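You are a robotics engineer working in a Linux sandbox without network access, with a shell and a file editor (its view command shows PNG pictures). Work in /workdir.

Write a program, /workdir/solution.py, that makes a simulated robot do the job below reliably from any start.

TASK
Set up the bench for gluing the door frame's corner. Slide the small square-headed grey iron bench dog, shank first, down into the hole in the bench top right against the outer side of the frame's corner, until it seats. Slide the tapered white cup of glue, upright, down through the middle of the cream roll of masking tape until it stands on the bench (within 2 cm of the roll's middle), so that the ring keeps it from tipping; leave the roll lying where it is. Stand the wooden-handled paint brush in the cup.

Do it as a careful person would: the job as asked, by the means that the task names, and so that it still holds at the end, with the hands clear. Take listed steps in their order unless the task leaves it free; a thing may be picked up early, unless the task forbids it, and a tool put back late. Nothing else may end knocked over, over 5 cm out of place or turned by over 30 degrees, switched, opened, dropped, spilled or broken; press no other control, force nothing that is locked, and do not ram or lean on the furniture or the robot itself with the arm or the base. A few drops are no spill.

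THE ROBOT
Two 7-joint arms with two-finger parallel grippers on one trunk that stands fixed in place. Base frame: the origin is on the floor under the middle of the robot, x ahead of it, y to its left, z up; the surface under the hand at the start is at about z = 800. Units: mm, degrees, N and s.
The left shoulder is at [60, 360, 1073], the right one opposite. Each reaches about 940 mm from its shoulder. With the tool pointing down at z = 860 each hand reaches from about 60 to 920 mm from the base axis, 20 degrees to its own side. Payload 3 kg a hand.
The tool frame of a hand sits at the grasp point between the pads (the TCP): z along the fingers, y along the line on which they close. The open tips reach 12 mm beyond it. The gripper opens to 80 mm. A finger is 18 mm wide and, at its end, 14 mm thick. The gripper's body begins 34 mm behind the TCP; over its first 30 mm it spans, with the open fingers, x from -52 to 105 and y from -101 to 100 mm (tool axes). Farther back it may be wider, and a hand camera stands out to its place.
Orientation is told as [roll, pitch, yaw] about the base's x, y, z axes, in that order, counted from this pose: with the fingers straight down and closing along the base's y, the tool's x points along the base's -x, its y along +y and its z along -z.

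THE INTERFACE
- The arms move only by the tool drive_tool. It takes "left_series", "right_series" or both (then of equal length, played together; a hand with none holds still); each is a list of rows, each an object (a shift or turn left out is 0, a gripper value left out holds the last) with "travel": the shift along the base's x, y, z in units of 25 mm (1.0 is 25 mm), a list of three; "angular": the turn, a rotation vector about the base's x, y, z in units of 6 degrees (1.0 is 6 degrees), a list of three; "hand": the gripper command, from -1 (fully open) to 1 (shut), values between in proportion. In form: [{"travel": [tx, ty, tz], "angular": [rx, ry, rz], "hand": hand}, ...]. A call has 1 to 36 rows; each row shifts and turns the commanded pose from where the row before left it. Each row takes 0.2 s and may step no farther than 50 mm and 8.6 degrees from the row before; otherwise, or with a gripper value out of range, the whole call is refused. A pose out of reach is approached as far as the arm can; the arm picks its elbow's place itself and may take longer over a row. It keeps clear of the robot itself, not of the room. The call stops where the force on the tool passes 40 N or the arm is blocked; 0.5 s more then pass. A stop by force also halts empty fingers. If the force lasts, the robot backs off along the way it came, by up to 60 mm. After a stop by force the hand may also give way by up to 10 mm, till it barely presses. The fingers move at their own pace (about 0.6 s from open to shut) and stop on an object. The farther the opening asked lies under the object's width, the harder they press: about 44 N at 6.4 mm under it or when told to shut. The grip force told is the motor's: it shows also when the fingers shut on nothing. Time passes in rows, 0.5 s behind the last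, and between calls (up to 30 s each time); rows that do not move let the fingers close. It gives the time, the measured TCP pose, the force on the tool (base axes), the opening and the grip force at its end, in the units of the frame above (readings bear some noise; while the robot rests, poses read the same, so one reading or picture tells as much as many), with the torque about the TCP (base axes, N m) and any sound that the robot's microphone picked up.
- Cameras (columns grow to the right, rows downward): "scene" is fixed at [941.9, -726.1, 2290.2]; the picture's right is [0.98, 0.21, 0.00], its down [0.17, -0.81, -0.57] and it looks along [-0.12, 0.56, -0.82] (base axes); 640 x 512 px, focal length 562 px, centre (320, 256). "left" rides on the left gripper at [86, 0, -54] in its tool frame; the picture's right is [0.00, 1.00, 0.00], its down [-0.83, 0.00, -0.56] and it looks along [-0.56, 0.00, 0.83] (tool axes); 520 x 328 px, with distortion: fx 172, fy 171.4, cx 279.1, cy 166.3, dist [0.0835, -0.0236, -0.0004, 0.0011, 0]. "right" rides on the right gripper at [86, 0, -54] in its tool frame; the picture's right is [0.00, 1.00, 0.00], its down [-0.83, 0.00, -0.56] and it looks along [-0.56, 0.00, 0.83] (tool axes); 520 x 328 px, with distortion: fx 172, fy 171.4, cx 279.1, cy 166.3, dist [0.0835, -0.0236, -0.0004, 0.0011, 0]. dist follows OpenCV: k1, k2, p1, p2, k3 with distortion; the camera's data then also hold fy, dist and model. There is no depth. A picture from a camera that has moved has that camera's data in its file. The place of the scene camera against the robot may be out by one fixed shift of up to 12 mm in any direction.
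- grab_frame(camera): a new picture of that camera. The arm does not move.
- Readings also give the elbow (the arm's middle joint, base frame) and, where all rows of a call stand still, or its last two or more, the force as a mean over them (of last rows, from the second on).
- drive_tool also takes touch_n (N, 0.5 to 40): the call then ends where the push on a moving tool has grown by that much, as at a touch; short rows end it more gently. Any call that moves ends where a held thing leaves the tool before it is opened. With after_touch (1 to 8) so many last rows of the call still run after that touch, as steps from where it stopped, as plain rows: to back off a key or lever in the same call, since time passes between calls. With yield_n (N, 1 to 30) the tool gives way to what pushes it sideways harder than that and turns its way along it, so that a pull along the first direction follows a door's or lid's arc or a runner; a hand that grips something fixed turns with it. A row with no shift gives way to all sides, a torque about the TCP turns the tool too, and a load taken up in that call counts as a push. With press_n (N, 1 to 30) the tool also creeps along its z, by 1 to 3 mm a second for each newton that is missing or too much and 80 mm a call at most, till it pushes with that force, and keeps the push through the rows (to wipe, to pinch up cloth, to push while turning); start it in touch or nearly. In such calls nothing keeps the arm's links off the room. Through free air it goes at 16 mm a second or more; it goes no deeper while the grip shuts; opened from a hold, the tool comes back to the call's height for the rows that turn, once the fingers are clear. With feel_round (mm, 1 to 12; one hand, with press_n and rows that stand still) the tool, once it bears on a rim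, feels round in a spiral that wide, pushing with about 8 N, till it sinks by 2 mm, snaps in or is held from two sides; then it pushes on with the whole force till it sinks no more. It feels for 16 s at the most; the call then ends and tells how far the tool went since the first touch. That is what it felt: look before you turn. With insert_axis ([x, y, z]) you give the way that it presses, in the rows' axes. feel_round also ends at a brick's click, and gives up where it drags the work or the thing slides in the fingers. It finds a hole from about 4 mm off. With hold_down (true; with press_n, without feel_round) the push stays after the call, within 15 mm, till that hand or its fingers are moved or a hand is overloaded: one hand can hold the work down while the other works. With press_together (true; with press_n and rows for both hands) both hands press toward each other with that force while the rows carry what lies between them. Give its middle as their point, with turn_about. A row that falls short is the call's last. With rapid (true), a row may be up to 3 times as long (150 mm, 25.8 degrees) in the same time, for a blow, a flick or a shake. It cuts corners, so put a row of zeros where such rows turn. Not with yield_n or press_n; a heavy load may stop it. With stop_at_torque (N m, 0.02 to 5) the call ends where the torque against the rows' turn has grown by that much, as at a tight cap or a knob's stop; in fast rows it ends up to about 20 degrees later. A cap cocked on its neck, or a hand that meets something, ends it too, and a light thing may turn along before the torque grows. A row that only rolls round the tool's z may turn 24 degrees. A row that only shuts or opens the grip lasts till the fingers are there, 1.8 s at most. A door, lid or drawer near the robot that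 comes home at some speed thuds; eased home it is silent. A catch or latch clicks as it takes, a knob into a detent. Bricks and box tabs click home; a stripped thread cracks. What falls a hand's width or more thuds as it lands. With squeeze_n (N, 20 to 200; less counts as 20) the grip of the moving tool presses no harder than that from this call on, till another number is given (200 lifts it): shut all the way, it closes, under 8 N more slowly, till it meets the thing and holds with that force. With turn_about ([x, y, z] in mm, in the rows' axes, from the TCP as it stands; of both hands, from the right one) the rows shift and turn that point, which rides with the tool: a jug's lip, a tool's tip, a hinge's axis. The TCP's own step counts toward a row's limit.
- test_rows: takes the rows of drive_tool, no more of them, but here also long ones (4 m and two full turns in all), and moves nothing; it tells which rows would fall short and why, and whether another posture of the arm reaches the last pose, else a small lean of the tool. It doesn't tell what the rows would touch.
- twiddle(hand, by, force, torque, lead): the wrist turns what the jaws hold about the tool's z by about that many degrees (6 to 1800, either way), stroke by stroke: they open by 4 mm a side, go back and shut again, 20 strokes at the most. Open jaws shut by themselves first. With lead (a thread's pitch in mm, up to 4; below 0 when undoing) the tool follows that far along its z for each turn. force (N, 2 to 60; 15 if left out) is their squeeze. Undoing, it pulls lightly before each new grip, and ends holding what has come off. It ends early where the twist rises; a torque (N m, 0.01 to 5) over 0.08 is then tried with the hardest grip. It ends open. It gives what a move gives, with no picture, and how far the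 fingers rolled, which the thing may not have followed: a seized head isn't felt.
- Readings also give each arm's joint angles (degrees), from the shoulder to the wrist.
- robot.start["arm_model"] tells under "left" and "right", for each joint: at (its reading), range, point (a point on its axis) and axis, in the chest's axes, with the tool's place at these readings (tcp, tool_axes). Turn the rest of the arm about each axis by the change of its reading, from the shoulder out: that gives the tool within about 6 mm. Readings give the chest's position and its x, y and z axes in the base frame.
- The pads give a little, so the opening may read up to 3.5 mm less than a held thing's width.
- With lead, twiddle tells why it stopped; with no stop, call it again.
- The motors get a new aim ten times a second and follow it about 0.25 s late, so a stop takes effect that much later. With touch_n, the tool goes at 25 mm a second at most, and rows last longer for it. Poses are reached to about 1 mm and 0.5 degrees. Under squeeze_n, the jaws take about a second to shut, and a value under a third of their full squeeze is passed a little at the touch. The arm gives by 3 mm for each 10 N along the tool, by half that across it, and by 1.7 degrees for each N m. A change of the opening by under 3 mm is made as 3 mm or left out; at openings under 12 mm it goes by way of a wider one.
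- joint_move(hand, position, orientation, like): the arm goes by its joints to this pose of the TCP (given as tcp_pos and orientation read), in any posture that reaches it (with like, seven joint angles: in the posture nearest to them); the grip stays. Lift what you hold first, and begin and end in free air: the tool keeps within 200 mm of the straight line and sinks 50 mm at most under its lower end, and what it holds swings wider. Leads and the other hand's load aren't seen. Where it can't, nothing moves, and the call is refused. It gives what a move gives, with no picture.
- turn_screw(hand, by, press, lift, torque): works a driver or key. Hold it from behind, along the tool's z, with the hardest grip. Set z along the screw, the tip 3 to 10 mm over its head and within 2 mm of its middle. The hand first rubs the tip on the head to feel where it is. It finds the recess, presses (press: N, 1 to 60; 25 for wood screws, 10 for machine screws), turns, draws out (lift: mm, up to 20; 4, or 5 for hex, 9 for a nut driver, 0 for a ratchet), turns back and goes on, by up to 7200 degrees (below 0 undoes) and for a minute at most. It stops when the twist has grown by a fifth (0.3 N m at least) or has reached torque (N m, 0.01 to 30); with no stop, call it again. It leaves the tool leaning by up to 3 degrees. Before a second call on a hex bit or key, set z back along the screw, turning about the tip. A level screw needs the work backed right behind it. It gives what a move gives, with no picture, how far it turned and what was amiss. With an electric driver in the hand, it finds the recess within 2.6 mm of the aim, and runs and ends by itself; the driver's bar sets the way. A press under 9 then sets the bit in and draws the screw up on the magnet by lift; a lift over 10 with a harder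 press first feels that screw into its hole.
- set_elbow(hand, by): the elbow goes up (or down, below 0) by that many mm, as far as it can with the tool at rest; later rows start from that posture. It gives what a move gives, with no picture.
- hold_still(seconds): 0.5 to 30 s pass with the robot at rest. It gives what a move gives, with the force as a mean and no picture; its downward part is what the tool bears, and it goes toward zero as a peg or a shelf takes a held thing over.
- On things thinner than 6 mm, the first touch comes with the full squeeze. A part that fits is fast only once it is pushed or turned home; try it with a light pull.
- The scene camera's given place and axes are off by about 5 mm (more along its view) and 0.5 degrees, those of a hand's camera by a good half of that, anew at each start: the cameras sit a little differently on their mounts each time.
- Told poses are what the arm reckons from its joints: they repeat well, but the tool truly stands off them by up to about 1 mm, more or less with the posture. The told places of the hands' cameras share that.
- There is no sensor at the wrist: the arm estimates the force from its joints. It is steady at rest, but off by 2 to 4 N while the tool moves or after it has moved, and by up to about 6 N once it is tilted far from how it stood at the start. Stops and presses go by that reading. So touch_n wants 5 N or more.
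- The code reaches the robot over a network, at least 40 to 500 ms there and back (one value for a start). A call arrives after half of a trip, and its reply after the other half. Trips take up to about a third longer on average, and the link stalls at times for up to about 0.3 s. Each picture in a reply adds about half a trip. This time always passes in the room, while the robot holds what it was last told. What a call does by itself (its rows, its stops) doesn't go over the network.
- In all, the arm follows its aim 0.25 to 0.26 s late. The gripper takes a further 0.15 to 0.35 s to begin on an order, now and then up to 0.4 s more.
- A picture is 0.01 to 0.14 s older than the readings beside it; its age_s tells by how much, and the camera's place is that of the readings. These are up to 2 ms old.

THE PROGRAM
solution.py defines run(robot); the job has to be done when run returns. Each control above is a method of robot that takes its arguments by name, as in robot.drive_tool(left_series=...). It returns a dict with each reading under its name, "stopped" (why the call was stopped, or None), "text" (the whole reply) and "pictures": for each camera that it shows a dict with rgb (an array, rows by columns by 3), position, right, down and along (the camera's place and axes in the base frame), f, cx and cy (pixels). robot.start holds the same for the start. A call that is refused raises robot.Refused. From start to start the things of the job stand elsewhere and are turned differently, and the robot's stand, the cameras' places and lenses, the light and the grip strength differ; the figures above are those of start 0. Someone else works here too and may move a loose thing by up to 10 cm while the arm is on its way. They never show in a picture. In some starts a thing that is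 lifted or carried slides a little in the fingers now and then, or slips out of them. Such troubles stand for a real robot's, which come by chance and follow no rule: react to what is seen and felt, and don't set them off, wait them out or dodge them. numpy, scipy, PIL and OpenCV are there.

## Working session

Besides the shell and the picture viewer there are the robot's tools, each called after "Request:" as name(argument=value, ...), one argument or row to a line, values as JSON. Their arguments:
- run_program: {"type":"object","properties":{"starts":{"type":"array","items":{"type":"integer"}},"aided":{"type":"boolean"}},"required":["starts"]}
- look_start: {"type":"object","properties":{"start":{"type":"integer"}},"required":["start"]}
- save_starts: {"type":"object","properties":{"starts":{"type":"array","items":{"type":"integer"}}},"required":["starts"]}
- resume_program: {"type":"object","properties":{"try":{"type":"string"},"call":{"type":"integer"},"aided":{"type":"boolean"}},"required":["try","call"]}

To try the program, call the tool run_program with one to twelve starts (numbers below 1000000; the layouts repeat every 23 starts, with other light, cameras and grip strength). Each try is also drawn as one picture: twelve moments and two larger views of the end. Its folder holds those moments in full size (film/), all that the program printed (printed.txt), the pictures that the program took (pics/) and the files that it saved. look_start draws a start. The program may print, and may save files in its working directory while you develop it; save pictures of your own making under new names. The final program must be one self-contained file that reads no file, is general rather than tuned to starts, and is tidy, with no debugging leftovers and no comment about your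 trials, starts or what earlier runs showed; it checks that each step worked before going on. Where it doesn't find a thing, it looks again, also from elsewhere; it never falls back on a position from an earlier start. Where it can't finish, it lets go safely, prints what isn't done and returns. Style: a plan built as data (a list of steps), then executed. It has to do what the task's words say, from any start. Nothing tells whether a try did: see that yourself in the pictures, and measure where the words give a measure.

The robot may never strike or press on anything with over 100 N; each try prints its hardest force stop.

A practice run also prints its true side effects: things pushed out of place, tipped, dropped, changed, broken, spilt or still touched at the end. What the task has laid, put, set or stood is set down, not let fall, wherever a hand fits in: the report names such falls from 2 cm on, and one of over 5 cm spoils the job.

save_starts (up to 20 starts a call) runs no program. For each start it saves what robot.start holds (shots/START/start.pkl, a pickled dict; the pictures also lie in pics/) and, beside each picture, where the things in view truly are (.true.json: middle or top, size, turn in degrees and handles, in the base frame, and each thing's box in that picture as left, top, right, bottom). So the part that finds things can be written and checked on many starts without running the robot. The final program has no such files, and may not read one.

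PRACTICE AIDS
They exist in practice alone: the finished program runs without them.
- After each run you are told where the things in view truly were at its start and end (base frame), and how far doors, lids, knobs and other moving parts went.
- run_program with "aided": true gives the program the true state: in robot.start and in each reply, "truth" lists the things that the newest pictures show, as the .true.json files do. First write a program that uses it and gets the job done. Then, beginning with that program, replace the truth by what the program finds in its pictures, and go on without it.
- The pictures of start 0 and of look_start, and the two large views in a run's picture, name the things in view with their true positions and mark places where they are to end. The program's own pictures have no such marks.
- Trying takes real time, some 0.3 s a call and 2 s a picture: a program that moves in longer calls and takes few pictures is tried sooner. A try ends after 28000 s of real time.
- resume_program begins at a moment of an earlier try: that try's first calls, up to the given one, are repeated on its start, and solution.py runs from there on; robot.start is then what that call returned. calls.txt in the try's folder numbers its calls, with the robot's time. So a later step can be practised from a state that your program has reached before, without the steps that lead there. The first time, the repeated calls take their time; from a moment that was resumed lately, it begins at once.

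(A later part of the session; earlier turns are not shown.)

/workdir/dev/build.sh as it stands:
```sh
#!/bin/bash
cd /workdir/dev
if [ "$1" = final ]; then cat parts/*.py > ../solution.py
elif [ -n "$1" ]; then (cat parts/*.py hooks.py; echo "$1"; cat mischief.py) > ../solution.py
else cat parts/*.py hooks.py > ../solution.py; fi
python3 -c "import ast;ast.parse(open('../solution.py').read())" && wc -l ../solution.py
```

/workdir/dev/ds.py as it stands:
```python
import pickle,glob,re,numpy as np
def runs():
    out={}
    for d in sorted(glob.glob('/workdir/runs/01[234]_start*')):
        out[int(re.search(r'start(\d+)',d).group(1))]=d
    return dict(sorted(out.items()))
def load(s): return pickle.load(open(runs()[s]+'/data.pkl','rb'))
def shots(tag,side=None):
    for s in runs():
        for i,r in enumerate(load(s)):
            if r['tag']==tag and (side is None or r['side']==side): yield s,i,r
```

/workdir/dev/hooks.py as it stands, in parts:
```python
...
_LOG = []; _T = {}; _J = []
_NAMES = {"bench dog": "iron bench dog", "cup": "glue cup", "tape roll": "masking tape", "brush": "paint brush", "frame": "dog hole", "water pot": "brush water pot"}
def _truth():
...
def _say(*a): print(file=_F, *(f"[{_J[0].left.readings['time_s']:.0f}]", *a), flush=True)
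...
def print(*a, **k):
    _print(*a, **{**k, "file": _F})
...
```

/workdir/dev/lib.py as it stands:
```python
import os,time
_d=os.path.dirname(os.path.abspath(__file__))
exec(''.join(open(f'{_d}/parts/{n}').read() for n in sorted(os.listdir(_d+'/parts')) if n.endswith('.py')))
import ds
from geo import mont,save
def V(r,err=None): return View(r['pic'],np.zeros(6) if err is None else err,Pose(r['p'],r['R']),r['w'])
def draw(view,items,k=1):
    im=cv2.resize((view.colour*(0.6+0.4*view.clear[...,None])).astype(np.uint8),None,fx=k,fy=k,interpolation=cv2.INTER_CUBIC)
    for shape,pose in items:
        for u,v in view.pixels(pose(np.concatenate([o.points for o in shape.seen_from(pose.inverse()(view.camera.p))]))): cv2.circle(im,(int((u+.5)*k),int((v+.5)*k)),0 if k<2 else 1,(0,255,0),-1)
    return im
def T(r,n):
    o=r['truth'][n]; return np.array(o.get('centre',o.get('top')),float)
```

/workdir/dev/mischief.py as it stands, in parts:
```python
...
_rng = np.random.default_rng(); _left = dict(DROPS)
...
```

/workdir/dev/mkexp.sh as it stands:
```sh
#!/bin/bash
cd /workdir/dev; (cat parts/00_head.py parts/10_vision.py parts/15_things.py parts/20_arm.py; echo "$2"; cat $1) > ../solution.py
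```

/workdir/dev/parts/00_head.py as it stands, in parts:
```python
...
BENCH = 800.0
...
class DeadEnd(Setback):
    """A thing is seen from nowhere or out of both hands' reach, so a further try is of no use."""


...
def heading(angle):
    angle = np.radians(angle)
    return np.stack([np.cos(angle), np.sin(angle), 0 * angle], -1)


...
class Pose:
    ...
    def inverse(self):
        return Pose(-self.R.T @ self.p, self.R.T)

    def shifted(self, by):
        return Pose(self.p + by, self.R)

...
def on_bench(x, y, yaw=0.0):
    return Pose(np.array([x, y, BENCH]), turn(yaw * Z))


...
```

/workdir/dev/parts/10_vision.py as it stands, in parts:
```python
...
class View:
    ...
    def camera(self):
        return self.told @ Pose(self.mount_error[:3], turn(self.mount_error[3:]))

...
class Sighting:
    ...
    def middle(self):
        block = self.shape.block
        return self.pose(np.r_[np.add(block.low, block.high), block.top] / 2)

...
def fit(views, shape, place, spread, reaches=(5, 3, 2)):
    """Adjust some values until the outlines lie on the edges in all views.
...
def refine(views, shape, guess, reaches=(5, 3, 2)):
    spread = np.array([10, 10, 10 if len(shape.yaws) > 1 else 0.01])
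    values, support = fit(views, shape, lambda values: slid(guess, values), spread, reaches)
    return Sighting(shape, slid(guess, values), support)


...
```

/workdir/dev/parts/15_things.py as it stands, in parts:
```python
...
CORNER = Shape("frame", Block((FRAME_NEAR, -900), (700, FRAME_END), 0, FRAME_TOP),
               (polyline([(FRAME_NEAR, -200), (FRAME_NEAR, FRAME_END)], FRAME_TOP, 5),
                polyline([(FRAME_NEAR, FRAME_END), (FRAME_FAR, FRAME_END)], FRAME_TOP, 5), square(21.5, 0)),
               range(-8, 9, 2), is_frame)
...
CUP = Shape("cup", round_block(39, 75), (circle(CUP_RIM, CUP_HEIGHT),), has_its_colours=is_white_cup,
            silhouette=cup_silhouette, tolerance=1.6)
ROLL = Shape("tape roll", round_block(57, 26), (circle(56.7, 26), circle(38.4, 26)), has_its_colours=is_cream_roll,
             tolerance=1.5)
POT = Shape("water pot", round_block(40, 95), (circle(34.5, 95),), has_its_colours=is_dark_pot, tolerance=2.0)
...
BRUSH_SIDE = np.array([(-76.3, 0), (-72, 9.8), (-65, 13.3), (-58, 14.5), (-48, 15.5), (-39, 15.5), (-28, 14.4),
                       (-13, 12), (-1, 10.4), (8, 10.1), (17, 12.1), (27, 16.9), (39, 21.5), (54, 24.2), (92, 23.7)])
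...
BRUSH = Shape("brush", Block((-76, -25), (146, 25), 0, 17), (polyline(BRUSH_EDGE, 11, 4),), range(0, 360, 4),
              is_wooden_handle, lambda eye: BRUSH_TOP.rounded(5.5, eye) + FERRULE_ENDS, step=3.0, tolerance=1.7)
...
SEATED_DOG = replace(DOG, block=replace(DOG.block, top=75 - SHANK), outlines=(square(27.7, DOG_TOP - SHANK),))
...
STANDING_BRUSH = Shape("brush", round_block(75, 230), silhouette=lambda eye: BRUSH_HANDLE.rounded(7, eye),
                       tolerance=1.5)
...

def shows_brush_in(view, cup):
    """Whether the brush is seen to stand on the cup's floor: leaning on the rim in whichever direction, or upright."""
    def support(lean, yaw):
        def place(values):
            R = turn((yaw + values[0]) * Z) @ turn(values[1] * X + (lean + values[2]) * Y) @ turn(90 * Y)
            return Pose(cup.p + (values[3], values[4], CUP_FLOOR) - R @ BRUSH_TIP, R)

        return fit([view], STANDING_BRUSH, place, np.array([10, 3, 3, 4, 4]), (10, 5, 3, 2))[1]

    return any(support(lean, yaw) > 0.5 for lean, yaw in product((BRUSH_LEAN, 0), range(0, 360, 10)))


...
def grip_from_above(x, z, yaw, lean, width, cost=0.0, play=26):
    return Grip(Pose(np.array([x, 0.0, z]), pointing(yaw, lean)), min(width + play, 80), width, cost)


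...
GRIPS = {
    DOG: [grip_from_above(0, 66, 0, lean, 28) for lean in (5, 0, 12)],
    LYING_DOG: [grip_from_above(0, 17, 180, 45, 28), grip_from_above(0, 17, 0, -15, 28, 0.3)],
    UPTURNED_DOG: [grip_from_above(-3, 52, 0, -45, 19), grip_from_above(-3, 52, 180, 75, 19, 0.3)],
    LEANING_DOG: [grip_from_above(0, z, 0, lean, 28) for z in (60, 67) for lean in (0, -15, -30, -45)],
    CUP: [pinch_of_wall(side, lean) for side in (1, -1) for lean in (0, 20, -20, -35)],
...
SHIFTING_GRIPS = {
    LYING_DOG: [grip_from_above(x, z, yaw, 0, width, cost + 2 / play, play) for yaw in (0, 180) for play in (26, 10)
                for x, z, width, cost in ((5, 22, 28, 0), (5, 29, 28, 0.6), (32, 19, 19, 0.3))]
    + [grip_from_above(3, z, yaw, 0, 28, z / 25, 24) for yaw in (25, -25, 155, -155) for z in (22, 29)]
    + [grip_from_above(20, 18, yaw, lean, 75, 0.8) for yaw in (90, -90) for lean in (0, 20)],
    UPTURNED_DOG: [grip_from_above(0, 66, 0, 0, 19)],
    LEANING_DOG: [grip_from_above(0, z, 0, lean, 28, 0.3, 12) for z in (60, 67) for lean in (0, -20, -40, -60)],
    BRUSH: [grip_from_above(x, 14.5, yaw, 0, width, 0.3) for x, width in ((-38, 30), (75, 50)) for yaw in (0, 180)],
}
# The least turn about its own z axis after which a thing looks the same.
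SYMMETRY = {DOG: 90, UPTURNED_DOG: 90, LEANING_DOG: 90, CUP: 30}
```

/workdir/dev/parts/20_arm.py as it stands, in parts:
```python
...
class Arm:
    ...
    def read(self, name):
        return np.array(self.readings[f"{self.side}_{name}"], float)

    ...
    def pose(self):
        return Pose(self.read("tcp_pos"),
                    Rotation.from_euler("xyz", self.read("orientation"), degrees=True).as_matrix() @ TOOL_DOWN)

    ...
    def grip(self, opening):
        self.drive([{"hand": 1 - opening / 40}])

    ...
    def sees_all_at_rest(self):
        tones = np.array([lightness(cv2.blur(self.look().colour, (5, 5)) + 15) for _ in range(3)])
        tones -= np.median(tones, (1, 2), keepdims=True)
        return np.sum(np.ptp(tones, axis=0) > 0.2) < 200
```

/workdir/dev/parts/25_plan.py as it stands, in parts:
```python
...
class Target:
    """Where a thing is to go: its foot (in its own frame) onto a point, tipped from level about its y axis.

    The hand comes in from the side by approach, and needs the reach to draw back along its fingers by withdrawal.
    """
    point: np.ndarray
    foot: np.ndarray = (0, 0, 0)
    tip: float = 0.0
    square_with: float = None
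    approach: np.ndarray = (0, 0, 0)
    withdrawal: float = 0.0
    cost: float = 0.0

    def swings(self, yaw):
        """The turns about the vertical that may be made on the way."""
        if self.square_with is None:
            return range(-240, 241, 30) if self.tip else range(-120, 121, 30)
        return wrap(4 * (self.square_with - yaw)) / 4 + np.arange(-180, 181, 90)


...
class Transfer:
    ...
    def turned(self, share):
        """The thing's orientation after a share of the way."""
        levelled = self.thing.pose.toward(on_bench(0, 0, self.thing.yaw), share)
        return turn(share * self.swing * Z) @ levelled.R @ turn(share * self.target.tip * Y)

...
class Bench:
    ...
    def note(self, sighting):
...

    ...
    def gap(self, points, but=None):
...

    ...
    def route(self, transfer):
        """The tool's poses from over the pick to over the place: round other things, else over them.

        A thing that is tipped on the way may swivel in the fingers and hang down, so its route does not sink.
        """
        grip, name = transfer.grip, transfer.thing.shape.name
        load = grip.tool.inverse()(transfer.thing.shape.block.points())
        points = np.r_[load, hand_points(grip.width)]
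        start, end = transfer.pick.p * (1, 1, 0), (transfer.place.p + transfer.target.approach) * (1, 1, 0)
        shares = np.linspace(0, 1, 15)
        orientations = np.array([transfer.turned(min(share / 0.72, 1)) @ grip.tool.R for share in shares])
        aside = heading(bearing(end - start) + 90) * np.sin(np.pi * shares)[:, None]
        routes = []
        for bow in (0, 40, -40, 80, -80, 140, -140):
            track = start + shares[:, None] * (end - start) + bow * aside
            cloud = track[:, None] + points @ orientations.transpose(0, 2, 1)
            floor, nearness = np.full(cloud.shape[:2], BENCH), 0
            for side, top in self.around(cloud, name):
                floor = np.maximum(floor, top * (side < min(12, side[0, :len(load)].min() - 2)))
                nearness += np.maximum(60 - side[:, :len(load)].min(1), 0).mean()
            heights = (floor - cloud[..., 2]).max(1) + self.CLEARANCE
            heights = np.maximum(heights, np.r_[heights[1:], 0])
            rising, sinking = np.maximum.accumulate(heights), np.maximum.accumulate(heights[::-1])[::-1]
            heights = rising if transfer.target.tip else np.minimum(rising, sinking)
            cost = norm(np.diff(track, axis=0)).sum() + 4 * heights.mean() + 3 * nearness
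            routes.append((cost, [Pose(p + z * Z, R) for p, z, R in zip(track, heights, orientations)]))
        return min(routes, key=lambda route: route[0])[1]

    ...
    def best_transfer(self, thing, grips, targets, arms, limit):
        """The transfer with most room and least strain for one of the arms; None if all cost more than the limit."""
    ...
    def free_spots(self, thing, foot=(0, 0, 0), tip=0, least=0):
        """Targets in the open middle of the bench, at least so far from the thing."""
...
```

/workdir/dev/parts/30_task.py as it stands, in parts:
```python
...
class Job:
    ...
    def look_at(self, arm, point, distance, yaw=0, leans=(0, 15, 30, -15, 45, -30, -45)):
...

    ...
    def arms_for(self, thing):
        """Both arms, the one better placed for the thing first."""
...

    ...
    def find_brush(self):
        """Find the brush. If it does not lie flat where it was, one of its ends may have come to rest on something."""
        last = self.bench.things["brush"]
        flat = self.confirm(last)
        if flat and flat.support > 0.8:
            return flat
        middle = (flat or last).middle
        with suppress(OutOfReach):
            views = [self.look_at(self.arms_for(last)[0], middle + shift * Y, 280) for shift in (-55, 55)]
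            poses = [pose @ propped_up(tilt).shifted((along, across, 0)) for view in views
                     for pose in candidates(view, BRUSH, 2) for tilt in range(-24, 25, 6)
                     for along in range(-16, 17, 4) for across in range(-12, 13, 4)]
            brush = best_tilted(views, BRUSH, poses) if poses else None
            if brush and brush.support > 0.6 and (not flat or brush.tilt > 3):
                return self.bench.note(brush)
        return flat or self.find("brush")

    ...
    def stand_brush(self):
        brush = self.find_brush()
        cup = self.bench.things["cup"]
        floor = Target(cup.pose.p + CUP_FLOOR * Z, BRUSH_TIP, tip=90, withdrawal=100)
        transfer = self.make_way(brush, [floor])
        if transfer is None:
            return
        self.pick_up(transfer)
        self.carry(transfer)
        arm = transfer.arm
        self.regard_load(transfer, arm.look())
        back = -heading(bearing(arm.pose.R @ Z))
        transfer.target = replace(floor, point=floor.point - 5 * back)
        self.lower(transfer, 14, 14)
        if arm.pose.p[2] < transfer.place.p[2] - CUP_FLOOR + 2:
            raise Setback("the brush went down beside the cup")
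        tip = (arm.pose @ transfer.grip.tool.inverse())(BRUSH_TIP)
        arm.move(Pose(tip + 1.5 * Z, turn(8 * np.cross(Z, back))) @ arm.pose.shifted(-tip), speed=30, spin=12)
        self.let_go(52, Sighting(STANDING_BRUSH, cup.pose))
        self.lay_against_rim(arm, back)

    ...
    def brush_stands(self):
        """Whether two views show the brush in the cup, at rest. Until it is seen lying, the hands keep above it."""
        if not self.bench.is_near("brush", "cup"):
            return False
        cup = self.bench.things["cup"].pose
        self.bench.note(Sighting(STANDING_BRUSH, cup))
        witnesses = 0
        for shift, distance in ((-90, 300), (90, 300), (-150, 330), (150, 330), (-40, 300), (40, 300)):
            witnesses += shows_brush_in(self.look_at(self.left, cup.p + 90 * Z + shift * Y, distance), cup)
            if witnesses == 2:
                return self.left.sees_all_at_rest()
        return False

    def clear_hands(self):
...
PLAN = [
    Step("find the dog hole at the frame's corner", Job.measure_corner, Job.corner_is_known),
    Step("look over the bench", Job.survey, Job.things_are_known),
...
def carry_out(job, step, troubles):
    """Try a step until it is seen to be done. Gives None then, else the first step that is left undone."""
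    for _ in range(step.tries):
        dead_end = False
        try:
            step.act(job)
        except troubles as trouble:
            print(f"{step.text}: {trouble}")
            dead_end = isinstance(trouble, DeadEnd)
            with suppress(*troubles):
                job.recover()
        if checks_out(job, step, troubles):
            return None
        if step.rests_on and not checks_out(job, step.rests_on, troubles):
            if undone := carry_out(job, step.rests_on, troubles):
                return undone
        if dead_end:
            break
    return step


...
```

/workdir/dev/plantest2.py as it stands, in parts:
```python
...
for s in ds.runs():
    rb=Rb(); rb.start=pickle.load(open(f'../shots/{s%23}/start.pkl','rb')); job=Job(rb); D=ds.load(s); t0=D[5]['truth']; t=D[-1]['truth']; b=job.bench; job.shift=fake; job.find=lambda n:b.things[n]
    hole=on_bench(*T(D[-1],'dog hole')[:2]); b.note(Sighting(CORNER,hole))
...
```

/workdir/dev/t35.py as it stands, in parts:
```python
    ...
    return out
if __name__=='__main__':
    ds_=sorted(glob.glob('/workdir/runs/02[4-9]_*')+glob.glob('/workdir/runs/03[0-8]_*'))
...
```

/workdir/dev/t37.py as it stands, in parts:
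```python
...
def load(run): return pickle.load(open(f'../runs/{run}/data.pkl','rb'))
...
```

```bash
cd /workdir; for d in runs/047_*; do echo "== $d"; grep -v "^\[.*cal \|survey" $d/log.txt | cut -c1-170 | sed -n '/cup_stands True/,$p' | head -50; done
```

```text
== runs/047_start0
[186] cup_stands True #20
[198] confirm BRUSH [452.5 205.3] yaw 173 sup 0.95 err [ 0.5 -0.7] #22
[198] plan left grip 0 yaw 173 swing -30 tip 90 to [779.7 302.1 807. ] q [ 10.  19.   9. 134.   0.  41.  12.] 0.2s
[216] picked w 22.8 f 44 sup 0.95 held err [ 0.5 -0.   0.4] tilt 0 #24
[220] STOP [564.5 303.6 952.3] stopped in row 13 (left hand): the held thing left the tool; the comma
[222] DROP brush row 25 [562.0, 280.0, 808.0] tilt 0 yaw 166.0
stand the brush in the cup: dropped
[225] brush_stands False #24
[236] cup_stands True #26
[249] confirm BRUSH [562.5 280. ] yaw 166 sup 0.91 err [ 0.5 -0. ] #28
[249] plan left grip 0 yaw 166 swing -30 tip 90 to [779.6 302.1 807. ] q [  6.  30.   4. 115.  -4.  50.  -2.] 0.2s
[268] picked w 22.8 f 44 sup 0.98 held err [0.3 0.4 0.8] tilt 1 #30
[273] STOP [653.2 423.8 969.1] stopped in row 17 (left hand): the held thing left the tool; the comma
stand the brush in the cup: the left hand was stopped in row 17 (left hand): the held thing left the tool; the commanded pose is now the measured one
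[276] brush_stands False #30
[288] cup_stands True #32
[302] confirm BRUSH [767.8 386.9] yaw 172 sup 0.88 err [ 0.8 -1.1] #34
[302] plan None 0.0s
[302] plan None 0.0s
stand the brush in the cup: no hand can get at the brush
[302] brush_stands False #34
[311] cup_stands True #36
Not done: stand the brush in the cup.
iron bench dog [454.0, -259.0, 837.0] tilt 0; glue cup [778.0, 299.0, 838.0] tilt 0; paint brush [767.0, 388.0, 808.0] tilt 0; 
== runs/047_start1
[180] cup_stands True #20
[190] confirm BRUSH [372.2  -3.5] yaw 135 sup 0.98 err [-0.8  0.5] #22
[190] plan left grip 0 yaw 135 swing 0 tip 90 to [881.5 209.2 807. ] q [ 27.  28.  21. 122. -13.  48.  12.] 0.1s
[207] picked w 22.7 f 42 sup 0.99 held err [-0.6  0.5  0.4] tilt 1 #24
[216] DROP brush row 27 [742.0, 208.0, 904.0] tilt 111 yaw -45.0
stand the brush in the cup: dropped
[219] brush_stands False #24
[231] cup_stands True #26
[239] confirm BRUSH [699.7 252.5] yaw -46 sup 0.86 err [-1.3  0.5] #28
[239] plan left grip 2 yaw -46 swing -90 tip 90 to [881.4 209.1 807. ] q [  2.  32.   5. 118.   9.  23. -48.] 2.0s
[259] picked w 23.0 f 42 sup 0.97 held err [-1.4  1.   0.1] tilt 179 #30
[266] carried held err [ 0.2 -0.6  2.3] tilt 91 [ 26.  47.  -8.  71. -88.  60. -64.]
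[267] regarded held err [ 0.3 -0.   1.6] tilt 91 #31
[276] lowered dz 2.1 [-4.5  4.7 -0.2] held err [-0.5 -0.5  2.1] tilt 91
[288] at rest True
[310] at rest True
[310] brush_stands True #39
Done: the dog is seated, the cup stands in the roll and the brush in the cup.
iron bench dog [536.0, -276.0, 837.0] tilt 0; glue cup [881.0, 209.0, 838.0] tilt 0; paint brush [859.0, 187.0, 908.0] tilt 69; 
== runs/047_start11
[167] cup_stands True #20
[177] confirm BRUSH [513.2 286. ] yaw 146 sup 0.95 err [ 0.2 -1. ] #22
[177] plan left grip 0 yaw 146 swing 0 tip 90 to [798.9 218.4 807. ] q [  7.  23.   5. 127. -11.  44. -13.] 0.1s
[193] picked w 23.1 f 24 sup 0.97 held err [ 0.5 -0.4  0.4] tilt 0 #24
[196] STOP [620.5 283.3 941. ] stopped in row 11 (left hand): the held thing left the tool; the comma
[198] DROP brush row 27 [603.0, 281.0, 808.0] tilt 0 yaw 148.0
stand the brush in the cup: dropped
[201] brush_stands False #24
[210] cup_stands True #26
[220] confirm BRUSH [603. 280.] yaw 147 sup 0.94 err [-0. -1.] #28
[220] plan left grip 0 yaw 147 swing -30 tip 90 to [799.2 218.5 807. ] q [  8.  34.   4. 107. -10.  53. -15.] 0.2s
stand the brush in the cup: the brush has moved
[227] brush_stands False #29
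[233] cup_stands True #31
[243] confirm BRUSH [511.5 294.7] yaw 150 sup 0.94 err [ 0.5 -0.3] #33
[243] plan left grip 0 yaw 150 swing 0 tip 90 to [799.1 218.4 807. ] q [  7.  23.   4. 128. -10.  44. -12.] 0.1s
[258] picked w 23.1 f 25 sup 0.96 held err [ 0.5 -1.1  0.5] tilt 0 #35
[260] STOP [577.5 283.4 900.5] stopped in row 7 (left hand): the held thing left the tool; the comman
stand the brush in the cup: the left hand was stopped in row 7 (left hand): the held thing left the tool; the commanded pose is now the measured one
[264] brush_stands False #35
[274] cup_stands True #37
[283] confirm BRUSH [551.3 298. ] yaw 170 sup 0.97 err [ 0.3 -1. ] #39
[283] plan left grip 0 yaw 170 swing -30 tip 90 to [799.2 218.2 807. ] q [  5.  28.   3. 118.  -3.  49.  -0.] 0.2s
[300] picked w 23.1 f 24 sup 0.99 held err [ 0.5 -1.3  0.6] tilt 0 #41
[307] carried held err [-4.   0.  -1.4] tilt 93 [ -35.   35.   52.  101.  109.   18. -145.]
[308] regarded held err [ 1.  -1.1 -0.2] tilt 93 #42
[317] lowered dz -0.0 [ 2.6 -2.9 -2.4] held err [ 1.2 -1.3 -0.1] tilt 90
[328] at rest True
[354] at rest True
[354] brush_stands True #51
Done: the dog is seated, the cup stands in the roll and the brush in the cup.
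iron bench dog [568.0, -264.0, 837.0] tilt 0; glue cup [798.0, 220.0, 838.0] tilt 0; paint brush [774.0, 241.0, 908.0] tilt 112; 
== runs/047_start13
[181] cup_stands True #20
[192] confirm BRUSH [343.4 407.9] yaw 124 sup 0.98 err [0.4 0.9] #22
[192] plan left grip 0 yaw 124 swing -30 tip 90 to [642.7 475.  807. ] q [ -1.   1.  -1. 165. -31.  25. -29.] 1.9s
[212] picked w 22.6 f 24 sup 0.99 held err [-0.2 -0.1  0.3] tilt 1 #24
[220] DROP brush row 26 [608.0, 415.0, 910.0] tilt 90 yaw -87.0
stand the brush in the cup: dropped
[242] at rest True
[242] brush_stands True #29
Done: the dog is seated, the cup stands in the roll and the brush in the cup.
iron bench dog [556.0, -254.0, 837.0] tilt 0; glue cup [642.0, 475.0, 838.0] tilt 0; paint brush [608.0, 415.0, 910.0] tilt 90; 
== runs/047_start15
[154] cup_stands True #20
[164] confirm BRUSH [606.7 336.8] yaw -82 sup 0.80 err [ 0.7 -0.2] #22
[170] leaning BRUSH [606.5 336.5] yaw -83 sup 0.79 err [ 0.5 -0.5] tilt 4.0 z 807.7
[170] plan None 0.0s
[170] plan None 0.0s
stand the brush in the cup: no hand can get at the brush
[170] brush_stands False #24
[182] cup_stands True #26
Not done: stand the brush in the cup.
iron bench dog [535.0, -256.0, 837.0] tilt 0; glue cup [810.0, 423.0, 838.0] tilt 0; paint brush [606.0, 337.0, 808.0] tilt 0; 
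== runs/047_start2
[153] cup_stands True #20
[160] confirm BRUSH [543.8 465.1] yaw 34 sup 0.95 err [-0.2  0.1] #22
[160] plan left grip 1 yaw 34 swing 60 tip 90 to [691.9 305.3 807. ] q [  -7.   15.   -4.  148.   -4.   13. -152.] 1.3s
stand the brush in the cup: the hand met something on its way down to the brush
[176] brush_stands False #23
[187] cup_stands True #25
[193] confirm BRUSH [507.8 428.3] yaw 33 sup 0.94 err [-0.2  0.3] #27
[193] plan left grip 1 yaw 33 swing 60 tip 90 to [691.9 305.5 807. ] q [  -4.   11.   -3.  155.   -9.   10. -145.] 1.7s
[212] picked w 22.8 f 41 sup 0.99 held err [ 0.6 -0.3  0.5] tilt 1 #29
[219] DROP brush row 24 [861.0, 353.0, 808.0] tilt 0 yaw 175.0
stand the brush in the cup: dropped
[254] brush_stands False #35
[261] cup_stands True #37
[269] confirm BRUSH [860.8 353.3] yaw 176 sup 0.92 err [-0.2  0.3] #39
[269] plan None 1.7s
[269] plan left grip 6 yaw 176 swing 0 tip 0 to [490.  189.1 800. ] q [ 1. 58. -0. 66.  0. 56. -4.] 5.3s
[288] picked w 50.2 f 41 sup 0.89 held err [-0.8 -0.2  0.5] tilt 0 #41
[296] carried held err [-0.1 -0.2 -0.1] tilt 0 [ 24.   3.   1. 158.   0.  19.  20.]
[301] lowered dz 0.0 [ 0.4  0.5 -0.7] held err [0.  0.7 0.6] tilt 0
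[304] brush_stands False #41
[312] cup_stands True #43
[320] confirm BRUSH [451.5 192.4] yaw 175 sup 0.97 err [-0.5  0.4] #45
[320] plan left grip 0 yaw 175 swing -90 tip 90 to [691.8 305.4 807. ] q [ 11.  20.  10. 134.   1.  41.  14.] 0.4s
[334] picked w 22.8 f 41 sup 1.00 held err [-0.3  0.5  0.5] tilt 0 #47
[342] carried held err [-0.4  0.1  0.3] tilt 90 [ -40.   35.   32.   95.   54.   86. -123.]
[343] regarded held err [-0.4  0.1 -0.1] tilt 90 #48
[351] lowered dz 0.8 [0.8 1.5 0.6] held err [-0.1  0.4  0.8] tilt 93
[361] at rest True
[378] at rest True
[378] brush_stands True #56
Done: the dog is seated, the cup stands in the roll and the brush in the cup.
iron bench dog [502.0, -207.0, 837.0] tilt 0; glue cup [691.0, 302.0, 838.0] tilt 0; paint brush [694.0, 334.0, 908.0] tilt 111; 
== runs/047_start3
[230] cup_stands True #27
[241] confirm BRUSH [272.  397.3] yaw 107 sup 0.95 err [0.  0.3] #29
[241] plan None 1.9s
[241] plan right grip 2 yaw 107 swing 0 tip 0 to [440.  324.5 800. ] q [ 52.  55.  25.  80. -22.  41. -25.] 6.2s
[269] picked w 23.4 f 28 sup 0.96 held err [ 0.1 -1.8  0.4] tilt 0 #31
[275] DROP brush row 14 [411.0, 367.0, 808.0] tilt 0 yaw 107.0
stand the brush in the cup: dropped
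[279] brush_stands False #31
[295] cup_stands True #33
[304] confirm BRUSH [410.7 367.1] yaw 107 sup 0.99 err [-0.3  0.1] #35
[304] plan left grip 0 yaw 107 swing 0 tip 90 to [775.3 391.  807. ] q [  4.   7.   2. 156. -33.  27. -36.] 0.2s
[321] picked w 22.8 f 28 sup 1.00 held err [-0.1  0.8  0.4] tilt 0 #37
[328] carried held err [0.4 0.5 0.1] tilt 90 [ -22.   35.    4.   87.   74.   82. -122.]
[330] regarded held err [0.4 1.  1. ] tilt 90 #38
[339] lowered dz 1.2 [-0.8 -0.3  2.4] held err [-0.   0.3  1.1] tilt 90
[349] at rest True
[369] at rest True
[369] brush_stands True #46
Done: the dog is seated, the cup stands in the roll and the brush in the cup.
iron bench dog [462.0, -401.0, 837.0] tilt 0; glue cup [774.0, 390.0, 838.0] tilt 0; paint brush [766.0, 421.0, 908.0] tilt 111; 
== runs/047_start5
[175] cup_stands True #20
[185] confirm BRUSH [462.  347.2] yaw 137 sup 0.98 err [-0.  -0.8] #22
[185] plan left grip 0 yaw 137 swing -30 tip 90 to [663.6 221.8 807. ] q [  5.  16.   2. 141. -16.  37. -22.] 0.2s
[202] picked w 23.0 f 27 sup 1.00 held err [ 0.6 -0.   0.5] tilt 2 #24
[211] DROP brush row 29 [702.0, 90.0, 808.0] tilt 179 yaw 55.0
stand the brush in the cup: dropped
[252] brush_stands False #30
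[261] cup_stands True #32
[273] confirm BRUSH [702.9  89.3] yaw 54 sup 0.93 err [ 0.9 -0.7] #35
[273] plan left grip 0 yaw 54 swing 30 tip 90 to [659.5 221.3 807. ] q [ 21.  44.   9.  93. -30.  45. -76.] 0.5s
[294] picked w 22.6 f 27 sup 0.99 held err [ 0.3  0.  -0.4] tilt 179 #37
[301] carried held err [ 0.4 -0.6 -0.7] tilt 91 [ -62.   47.   70.  109.   35.   62. -113.]
[302] regarded held err [ 0.3 -0.3 -0.3] tilt 91 #38
[312] lowered dz -0.3 [2.2 2.8 2.4] held err [ 0.4 -1.9 -0.4] tilt 86
[323] at rest True
[345] at rest True
[345] brush_stands True #46
Done: the dog is seated, the cup stands in the roll and the brush in the cup.
iron bench dog [462.0, -296.0, 837.0] tilt 0; glue cup [659.0, 218.0, 838.0] tilt 0; paint brush [661.0, 249.0, 908.0] tilt 69; 
== runs/047_start7
[179] cup_stands True #20
[187] confirm BRUSH [584.1  92.4] yaw 118 sup 0.97 err [0.1 0.4] #22
[187] plan left grip 0 yaw 118 swing 0 tip 90 to [757.9 193.7 807. ] q [ 21.  40.  12.  99. -18.  57. -20.] 0.1s
[205] picked w 23.0 f 26 sup 1.00 held err [0.6 0.6 0.5] tilt 0 #24
[214] DROP brush row 29 [652.0, 106.0, 808.0] tilt 0 yaw 92.0
stand the brush in the cup: dropped
[254] brush_stands False #30
[263] cup_stands True #32
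[271] confirm BRUSH [652.  106.8] yaw 92 sup 0.96 err [-0.   0.8] #34
[271] plan left grip 0 yaw 92 swing 0 tip 90 to [757.6 194.8 807. ] q [ 21.  44.  10.  92. -24.  55. -44.] 0.1s
[288] picked w 22.8 f 26 sup 1.00 held err [0.9 1.  0.4] tilt 0 #36
[296] carried held err [ 0.7  0.  -0.9] tilt 90 [ -46.   54.   62.   91.   36.   57. -108.]
[297] regarded held err [ 0.8  0.1 -0. ] tilt 90 #37
[306] lowered dz 0.4 [-2.  -1.4  0.8] held err [1.  0.3 0.4] tilt 91
[318] at rest True
[340] at rest True
[340] brush_stands True #45
Done: the dog is seated, the cup stands in the roll and the brush in the cup.
iron bench dog [595.0, -357.0, 837.0] tilt 0; glue cup [756.0, 194.0, 838.0] tilt 0; paint brush [754.0, 226.0, 908.0] tilt 112; 
== runs/047_start8
[155] cup_stands True #20
[166] confirm BRUSH [477.9  97.8] yaw 131 sup 0.99 err [-0.1 -1.2] #22
[166] plan left grip 0 yaw 131 swing 0 tip 90 to [831.3 324.1 807. ] q [ 20.  29.  15. 119. -14.  49.  -4.] 0.1s
[182] picked w 23.0 f 38 sup 1.00 held err [ 0.7 -0.9  0.3] tilt 2 #24
[189] DROP brush row 24 [758.0, 266.0, 910.0] tilt 90 yaw -50.0
stand the brush in the cup: dropped
[192] brush_stands False #24
[202] cup_stands True #26
[209] confirm BRUSH [703.7 366.7] yaw -62 sup 0.79 err [ 0.7 -0.3] #28
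[216] leaning BRUSH [704.4 365.9] yaw -63 sup 0.77 err [ 1.4 -1.1] tilt 5.0 z 807.6
[216] plan None 0.0s
[216] plan None 0.0s
stand the brush in the cup: no hand can get at the brush
[216] brush_stands False #30
[227] cup_stands True #32
Not done: stand the brush in the cup.
iron bench dog [523.0, -331.0, 837.0] tilt 0; glue cup [829.0, 325.0, 838.0] tilt 0; paint brush [703.0, 367.0, 808.0] tilt 179; 
```

```bash
cd /workdir/dev; nproc; cat > t38.py <<'EOF'
from lib import *
import pickle,sys
from multiprocessing import Pool
np.set_printoptions(precision=0,suppress=True,linewidth=200)
class Rb: pass
BASE=list(SHIFTING_GRIPS[BRUSH])
SETS={'base':BASE,
 'ends':BASE+[grip_from_above(x,14.5,yaw,0,w,0.5,20) for x,w in ((-60,28),(110,48)) for yaw in (0,180)],
 'ends_lean':BASE+[grip_from_above(x,15,yaw,lean,w,0.5,16) for x,w in ((-58,29),(84,50)) for yaw in (0,180) for lean in (-25,25)],
}
def one(s):
    rb=Rb(); rb.start=pickle.load(open(f'../shots/{s%23}/start.pkl','rb')); job=Job(rb); D=ds.load(s); t=D[-1]['truth']; b=job.bench
    hole=on_bench(*T(D[-1],'dog hole')[:2]); b.note(Sighting(CORNER,hole)); roll=b.note(Sighting(ROLL,on_bench(*t['masking tape']['centre'][:2])))
    b.note(Sighting(POT,hole.shifted([292,600,0]))); b.note(Sighting(SEATED_DOG,hole)); b.note(Sighting(CUP,roll.pose))
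    rng=np.random.default_rng(s); out=[]
    dense=np.array([(x,y,0) for x in range(-76,147,8) for y in np.interp(x,BRUSH_SIDE[:,0],BRUSH_SIDE[:,1])*np.array([-1,1])])
    while len(out)<10:
        m=roll.pose.p+heading(rng.uniform(0,360))*rng.uniform(60,150); pose=on_bench(*m[:2],rng.uniform(0,360))@Pose(-39*X,np.eye(3))
        if b.gap(pose(dense),'brush')<0: continue
        br=b.note(Sighting(BRUSH,pose)); res={}
        for k,g in SETS.items():
            grips=GRIPS[BRUSH]+g
            r=b.best_transfer(br,grips,b.free_spots(br,least=50),job.arms_for(br),5.0); res[k]=None if r is None else grips.index(r.grip)
            if k=='base' and r: break
        out.append((s%23,m[:2].round().tolist(),round(br.yaw),pose.inverse()(roll.pose.p)[:2].round().tolist(),res))
    return out
if __name__=='__main__':
    with Pool(8) as p: R=sum(p.map(one,list(ds.runs())),[])
    print(len(R))
    for r in R:
        if r[4]['base'] is None: print(r)
    for k in SETS: print(k,sum(r[4].get(k,0) is None for r in R))
EOF
time OMP_NUM_THREADS=1 python3 t38.py
```

```text
2
230
(1, [835.0, 293.0], -153, [36.0, 96.0], {'base': None, 'ends': 10, 'ends_lean': 12})
(1, [999.0, 251.0], -96, [93.0, -112.0], {'base': None, 'ends': None, 'ends_lean': None})
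(1, [947.0, 148.0], -99, [-11.0, -73.0], {'base': None, 'ends': None, 'ends_lean': None})
(1, [921.0, 335.0], -179, [79.0, 126.0], {'base': None, 'ends': None, 'ends_lean': None})
(1, [849.0, 292.0], 37, [16.0, -87.0], {'base': None, 'ends': 7, 'ends_lean': 10})
(1, [985.0, 280.0], -62, [54.0, -124.0], {'base': None, 'ends': None, 'ends_lean': None})
(1, [850.0, 133.0], -54, [-4.0, 70.0], {'base': None, 'ends': None, 'ends_lean': 11})
(1, [962.0, 98.0], -148, [48.0, -137.0], {'base': None, 'ends': None, 'ends_lean': None})
(3, [821.0, 485.0], 123, [-14.0, 91.0], {'base': None, 'ends': 10, 'ends_lean': 12})
(3, [853.0, 348.0], 46, [15.0, 87.0], {'base': None, 'ends': 7, 'ends_lean': 10})
(4, [772.0, 377.0], -29, [-38.0, -89.0], {'base': None, 'ends': 9, 'ends_lean': 11})
(6, [969.0, 393.0], -138, [134.0, 90.0], {'base': None, 'ends': None, 'ends_lean': None})
(6, [1096.0, 247.0], -133, [121.0, -111.0], {'base': None, 'ends': None, 'ends_lean': None})
(6, [1012.0, 387.0], 152, [26.0, 135.0], {'base': None, 'ends': None, 'ends_lean': None})
(6, [1102.0, 288.0], -20, [-87.0, -74.0], {'base': None, 'ends': None, 'ends_lean': None})
(6, [877.0, 337.0], -96, [105.0, 89.0], {'base': None, 'ends': None, 'ends_lean': None})
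(6, [978.0, 358.0], 16, [-5.0, -87.0], {'base': None, 'ends': None, 'ends_lean': 7})
(6, [971.0, 407.0], -46, [134.0, -110.0], {'base': None, 'ends': None, 'ends_lean': None})
(6, [1081.0, 181.0], -2, [-86.0, 76.0], {'base': None, 'ends': None, 'ends_lean': None})
(8, [964.0, 341.0], -37, [-59.0, -94.0], {'base': None, 'ends': None, 'ends_lean': None})
(8, [938.0, 366.0], -21, [-48.0, -77.0], {'base': None, 'ends': None, 'ends_lean': None})
(9, [961.0, 423.0], -61, [-40.0, -91.0], {'base': None, 'ends': None, 'ends_lean': None})
(10, [1008.0, 562.0], 107, [16.0, 143.0], {'base': None, 'ends': None, 'ends_lean': None})
(10, [966.0, 459.0], 75, [55.0, 95.0], {'base': None, 'ends': None, 'ends_lean': None})
(10, [930.0, 637.0], -166, [123.0, 122.0], {'base': None, 'ends': None, 'ends_lean': None})
(10, [964.0, 593.0], 170, [107.0, 107.0], {'base': None, 'ends': None, 'ends_lean': None})
(10, [928.0, 583.0], 176, [83.0, 87.0], {'base': None, 'ends': None, 'ends_lean': None})
(10, [877.0, 615.0], -141, [111.0, 91.0], {'base': None, 'ends': None, 'ends_lean': None})
(11, [935.0, 224.0], 87, [29.0, 138.0], {'base': None, 'ends': None, 'ends_lean': None})
(11, [900.0, 124.0], -172, [129.0, -109.0], {'base': None, 'ends': None, 'ends_lean': None})
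(11, [935.0, 188.0], -116, [71.0, -138.0], {'base': None, 'ends': None, 'ends_lean': None})
(11, [939.0, 220.0], 42, [-66.0, 95.0], {'base': None, 'ends': None, 'ends_lean': None})
(11, [866.0, 131.0], 7, [-19.0, 96.0], {'base': None, 'ends': None, 'ends_lean': None})
(11, [831.0, 117.0], -29, [-40.0, 74.0], {'base': None, 'ends': None, 'ends_lean': 14})
(12, [793.0, 497.0], -158, [112.0, 88.0], {'base': None, 'ends': None, 'ends_lean': None})
(12, [842.0, 280.0], 176, [130.0, -101.0], {'base': None, 'ends': None, 'ends_lean': None})
(13, [627.0, 552.0], 174, [17.0, 75.0], {'base': None, 'ends': 8, 'ends_lean': 10})
(14, [830.0, 308.0], 162, [41.0, -89.0], {'base': None, 'ends': 10, 'ends_lean': 9})
(14, [991.0, 410.0], 40, [-75.0, 73.0], {'base': None, 'ends': None, 'ends_lean': None})
(14, [992.0, 407.0], 148, [146.0, 84.0], {'base': None, 'ends': None, 'ends_lean': None})
(14, [867.0, 475.0], 160, [21.0, 81.0], {'base': None, 'ends': 10, 'ends_lean': 13})
(14, [928.0, 491.0], 15, [-57.0, -76.0], {'base': None, 'ends': None, 'ends_lean': None})
(15, [836.0, 555.0], -172, [84.0, 127.0], {'base': None, 'ends': None, 'ends_lean': None})
(15, [930.0, 363.0], -140, [94.0, -124.0], {'base': None, 'ends': None, 'ends_lean': None})
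(16, [740.0, 369.0], -21, [19.0, -78.0], {'base': None, 'ends': 9, 'ends_lean': 10})
(17, [842.0, 358.0], -28, [-40.0, -93.0], {'base': None, 'ends': None, 'ends_lean': 11})
(17, [864.0, 262.0], -79, [-38.0, -123.0], {'base': None, 'ends': None, 'ends_lean': 11})
(18, [1005.0, 225.0], 45, [-22.0, 114.0], {'base': None, 'ends': None, 'ends_lean': None})
(18, [829.0, 346.0], -146, [43.0, 99.0], {'base': None, 'ends': 10, 'ends_lean': 8})
(18, [1023.0, 240.0], 21, [-86.0, 71.0], {'base': None, 'ends': None, 'ends_lean': None})
(18, [943.0, 153.0], 19, [16.0, 123.0], {'base': None, 'ends': None, 'ends_lean': 10})
(18, [879.0, 405.0], 38, [-47.0, -114.0], {'base': None, 'ends': None, 'ends_lean': None})
(18, [946.0, 147.0], 16, [9.0, 129.0], {'base': None, 'ends': None, 'ends_lean': 10})
(18, [952.0, 183.0], -104, [-21.0, -88.0], {'base': None, 'ends': None, 'ends_lean': None})
(19, [719.0, 159.0], 21, [16.0, 78.0], {'base': None, 'ends': 9, 'ends_lean': 10})
(20, [802.0, 185.0], 175, [104.0, -86.0], {'base': None, 'ends': None, 'ends_lean': 9})
(20, [867.0, 210.0], -117, [35.0, -139.0], {'base': None, 'ends': 10, 'ends_lean': 12})
(21, [863.0, 262.0], 146, [56.0, 81.0], {'base': None, 'ends': None, 'ends_lean': None})
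(21, [936.0, 151.0], -102, [16.0, -142.0], {'base': None, 'ends': None, 'ends_lean': None})
(21, [934.0, 220.0], -36, [-58.0, -89.0], {'base': None, 'ends': None, 'ends_lean': None})
(21, [910.0, 297.0], 120, [11.0, 139.0], {'base': None, 'ends': None, 'ends_lean': 13})
(21, [808.0, 101.0], 151, [94.0, -87.0], {'base': None, 'ends': None, 'ends_lean': None})
(0, [882.0, 297.0], -101, [53.0, -104.0], {'base': None, 'ends': None, 'ends_lean': None})
(0, [891.0, 261.0], -68, [-42.0, -91.0], {'base': None, 'ends': None, 'ends_lean': None})
(0, [863.0, 423.0], 130, [3.0, 143.0], {'base': None, 'ends': None, 'ends_lean': None})
base 65
ends 53
ends_lean 44
real	6m12.466s
user	12m16.835s
sys	0m0.450s
```

```bash
cd /workdir/dev; python3 - <<'EOF'
import re
def sub(f,a,b):
    s=open(f).read(); assert s.count(a)==1,(f,a,s.count(a)); open(f,'w').write(s.replace(a,b))
T='parts/30_task.py'; H='parts/15_things.py'; P='parts/25_plan.py'
sub(T,'''            if brush and brush.support > 0.6 and (not flat or brush.tilt > 3):
                return self.bench.note(brush)
''','''            if brush and brush.support > 0.6:
                if brush.middle[2] < BENCH + BRUSH.block.top / 2 + 4:
                    brush = flat or refine(views, BRUSH, on_bench(*brush.pose.p[:2], brush.yaw))
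                return self.bench.note(brush)
''')
sub(T,'''        """Whether two views show the brush in the cup, at rest. Until it is seen lying, the hands keep above it."""''',
'''        """Whether a pair of views shows the brush in the cup, at rest. Till it is seen lying, the hands keep high."""''')
sub(T,'''        witnesses = 0
        for shift, distance in ((-90, 300), (90, 300), (-150, 330), (150, 330), (-40, 300), (40, 300)):
            witnesses += shows_brush_in(self.look_at(self.left, cup.p + 90 * Z + shift * Y, distance), cup)
            if witnesses == 2:
                return self.left.sees_all_at_rest()
        return False
''','''        for lean, span in ((-20, 90), (-35, 120), (0, 150), (0, 70)):
            views = [self.look_at(self.left, cup.p + 90 * Z + shift * Y, 320, leans=(lean, lean + 10, lean - 10, 15))
                     for shift in (-span, span)]
            if shows_brush_in(views, cup):
                return self.left.sees_all_at_rest()
        return False
''')
sub(T,'''    for _ in range(step.tries):
        dead_end = False
        try:''','''    dead_ends = 0
    for _ in range(step.tries):
        try:''')
sub(T,"dead_end = isinstance(trouble, DeadEnd)","dead_ends += isinstance(trouble, DeadEnd)")
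sub(T,"        if dead_end:\n","        if dead_ends == 3:\n")
sub('parts/00_head.py',"so a further try is of no use.","so further tries are of little use.")
sub(H,"def shows_brush_in(view, cup):","def shows_brush_in(views, cup):")
sub(H,"return fit([view], STANDING_BRUSH,","return fit(views, STANDING_BRUSH,")
sub(H,"support(lean, yaw) > 0.5 ","support(lean, yaw) > 0.45 ")
sub(H,'''for x, width in ((-38, 30), (75, 50)) for yaw in (0, 180)],
''','''for x, width in ((-38, 30), (75, 50)) for yaw in (0, 180)]
    + [grip_from_above(x, 15.5, yaw, lean, width, 0.6, 16) for x, width in ((-55, 29), (82, 50)) for yaw in (0, 180)
       for lean in (-25, 25)],
''')
sub(P,'''        orientations = np.array([transfer.turned(min(share / 0.72, 1)) @ grip.tool.R for share in shares])
''','''        orientations = np.array([transfer.turned(min(share / transfer.target.turned_by, 1)) @ grip.tool.R
                                 for share in shares])
''')
sub(P,'''    The hand comes in from the side by approach, and needs the reach to draw back along its fingers by withdrawal.
''','''    The hand comes in from the side by approach, and needs the reach to draw back along its fingers by withdrawal.
    It has done its turning after the share of the way given in turned_by.
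''')
sub(P,'''    withdrawal: float = 0.0
''','''    withdrawal: float = 0.0
    turned_by: float = 0.72
''')
sub(T,"tip=90, withdrawal=100)","tip=90, withdrawal=100, turned_by=1.0)")
EOF
cp t25.py t25b.py; sed -i 's/withdrawal=100)/withdrawal=100,turned_by=1.0)/' t25b.py; (OMP_NUM_THREADS=1 python3 t25.py > /tmp/p72.txt &  OMP_NUM_THREADS=1 python3 t25b.py > /tmp/p100.txt; wait); paste -d'\n' <(sed 's/   dog.*   ush/ /' /tmp/p72.txt) <(sed 's/   dog.*   ush/ /' /tmp/p100.txt)
```

```text
1  l g0 y-45 sw0 st0.2 gap 133/36 back 135 st [0.2, 0.2, 0.2] gap [47, 61, 101]
1  l g0 y-45 sw0 st0.1 gap 133/36 back 135 st [0.1, 0.1, 0.1] gap [47, 61, 101]
2  l g1 y-146 sw60 st0.1 gap 67/24 back 94 st [0.1, 0.1, 0.1] gap [39, 64, 94]
2  l g1 y-146 sw60 st0.1 gap 67/24 back 94 st [0.1, 0.1, 0.1] gap [39, 64, 94]
3   dog r g1 y8 sw-8 st0.1 gap 30/6   cup l g0 y-90 sw0 st0.1 gap 78/18   brush NONE
3   dog r g1 y8 sw-8 st0.1 gap 30/6   cup l g0 y-90 sw0 st0.1 gap 78/18   brush NONE
4  r g2 y-151 sw0 st0.2 gap 150/35 back -151 st [0.2, 0.2, 0.2] gap [56, 77, 111]
4  r g0 y29 sw60 st0.4 gap 174/36 back -91 st [0.4, 0.4, 0.4] gap [57, 80, 111]
5  l g0 y-43 sw-30 st0.1 gap 67/36 back 107 st [0.1, 0.1, 0.1] gap [57, 80, 111]
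5  l g0 y-43 sw0 st0.2 gap 67/36 back 137 st [0.2, 0.2, 0.2] gap [57, 80, 111]
6  l g0 y-71 sw30 st0.1 gap 241/36 back 139 st [0.1, 0.1, 0.1] gap [57, 80, 106]
6  l g0 y-71 sw30 st0.1 gap 241/36 back 139 st [0.1, 0.1, 0.1] gap [57, 80, 106]
7  l g0 y-62 sw0 st0.1 gap 46/36 back 118 st [0.1, 0.1, 0.1] gap [57, 80, 111]
7  l g0 y-62 sw0 st0.1 gap 46/36 back 118 st [0.1, 0.1, 0.1] gap [57, 80, 111]
8  l g0 y-49 sw0 st0.1 gap 85/36 back 131 st [0.1, 0.1, 0.1] gap [46, 61, 106]
8  l g0 y-49 sw0 st0.1 gap 85/36 back 131 st [0.1, 0.1, 0.1] gap [46, 61, 106]
9  l g2 y-76 sw-30 st0.0 gap 110/35 back -106 st [0.0, 0.0, 0.0] gap [56, 77, 111]
9  l g2 y-76 sw-30 st0.0 gap 110/35 back -106 st [0.0, 0.0, 0.0] gap [56, 77, 111]
10  l g0 y-35 sw0 st0.1 gap 178/36 back 145 st [0.1, 0.1, 0.1] gap [56, 61, 106]
10  l g0 y-35 sw0 st0.1 gap 178/36 back 145 st [0.1, 0.1, 0.1] gap [56, 61, 106]
11  l g0 y-34 sw0 st0.1 gap 115/36 back 146 st [0.1, 0.1, 0.1] gap [57, 80, 111]
11  l g0 y-34 sw0 st0.1 gap 115/36 back 146 st [0.1, 0.1, 0.1] gap [57, 80, 111]
12  l g0 y-116 sw30 st0.1 gap 191/36 back 94 st [0.1, 0.1, 0.1] gap [46, 61, 106]
12  l g0 y-116 sw30 st0.1 gap 191/36 back 94 st [0.1, 0.1, 0.1] gap [46, 61, 106]
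13  l g0 y-55 sw0 st0.6 gap 130/36 back 125 st [0.6, 0.6, 0.6] gap [57, 80, 111]
13  l g0 y-55 sw0 st0.5 gap 130/36 back 125 st [0.5, 0.5, 0.5] gap [57, 80, 111]
14  l g1 y-151 sw90 st0.4 gap 255/24 back 119 st [0.4, 0.4, 0.4] gap [39, 54, 94]
14  l g1 y-151 sw90 st0.4 gap 255/24 back 119 st [0.4, 0.4, 0.4] gap [39, 54, 94]
15  l g2 y-82 sw-30 st0.1 gap 54/35 back -112 st [0.1, 0.1, 0.1] gap [56, 77, 111]
15  l g2 y-82 sw-30 st0.1 gap 54/35 back -112 st [0.1, 0.1, 0.1] gap [56, 77, 111]
16  l g0 y-64 sw0 st0.1 gap 84/36 back 116 st [0.1, 0.1, 0.1] gap [57, 80, 111]
16  l g0 y-64 sw0 st0.1 gap 84/36 back 116 st [0.1, 0.1, 0.1] gap [57, 80, 111]
17  l g0 y-95 sw0 st0.1 gap 28/36 back 85 st [0.1, 0.1, 0.1] gap [57, 80, 106]
17  l g0 y-95 sw0 st0.1 gap 28/36 back 85 st [0.1, 0.1, 0.1] gap [57, 80, 106]
18  l g0 y-114 sw60 st0.1 gap 64/36 back 126 st [0.1, 0.1, 0.1] gap [57, 76, 103]
18  l g0 y-114 sw60 st0.1 gap 64/36 back 126 st [0.1, 0.1, 0.1] gap [57, 76, 103]
19  l g0 y-101 sw0 st0.1 gap 84/36 back 79 st [0.1, 0.1, 0.1] gap [57, 80, 111]
19  l g0 y-101 sw0 st0.1 gap 84/36 back 79 st [0.1, 0.1, 0.1] gap [57, 80, 111]
20  l g2 y-29 sw-90 st0.0 gap 215/35 back -119 st [0.0, 0.0, 0.0] gap [56, 77, 111]
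20  l g2 y-29 sw-90 st0.0 gap 215/35 back -119 st [0.0, 0.0, 0.0] gap [56, 77, 111]
21  l g0 y60 sw-150 st0.1 gap 225/36 back 90 st [0.1, 0.1, 0.1] gap [57, 76, 95]
21  l g0 y60 sw-150 st0.1 gap 225/36 back 90 st [0.1, 0.1, 0.1] gap [57, 76, 95]
22   dog r g1 y-7 sw7 st0.0 gap 30/6   cup l g0 y0 sw0 st0.0 gap 72/18   brush NONE
22   dog r g1 y-7 sw7 st0.0 gap 30/6   cup l g0 y0 sw0 st0.0 gap 72/18   brush NONE
0  l g0 y-6 sw-30 st0.2 gap 137/36 back 144 st [0.2, 0.2, 0.2] gap [57, 80, 111]
0  l g0 y-6 sw-30 st0.1 gap 137/36 back 144 st [0.1, 0.1, 0.1] gap [57, 80, 111]
```

```bash
cd /workdir/dev; cat >> hooks.py <<'EOF'
_sb = shows_brush_in
def shows_brush_in(views, cup):
    global fit
    f0 = fit; sups = []
    def spy(*a, **k):
        v, s = f0(*a, **k); sups.append(s); return v, 0.0
    fit = spy
    try: _sb(views, cup)
    finally: fit = f0
    _say("brush score:", f"{max(sups):.2f}", [v.camera.p.round().tolist() for v in views], f"#{len(_LOG) - 1}")
    return max(sups) > 0.45
EOF
cat >> mischief.py <<'EOF'
if "ENDS" in globals():
    _mw = Job.make_way; _ends = [ENDS]
    def _mw2(self, thing, targets):
        if thing.shape is BRUSH and _ends[0] > 0:
            _ends[0] -= 1; new = SHIFTING_GRIPS[BRUSH][4:]
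            for k in _rng.permutation(len(new)):
                if tr := self.bench.best_transfer(thing, [new[k]], self.bench.free_spots(thing, least=50), self.arms_for(thing), 5.0):
                    _say("ENDS: grip", k, new[k].tool.p); self.shift(tr, BRUSH); return None
        return _mw(self, thing, targets)
    Job.make_way = _mw2
EOF
./build.sh 'DROPS={"brush":1}; ROWS=(-9,-1); CUT=(2,3)'
```

```text
1704 ../solution.py
```

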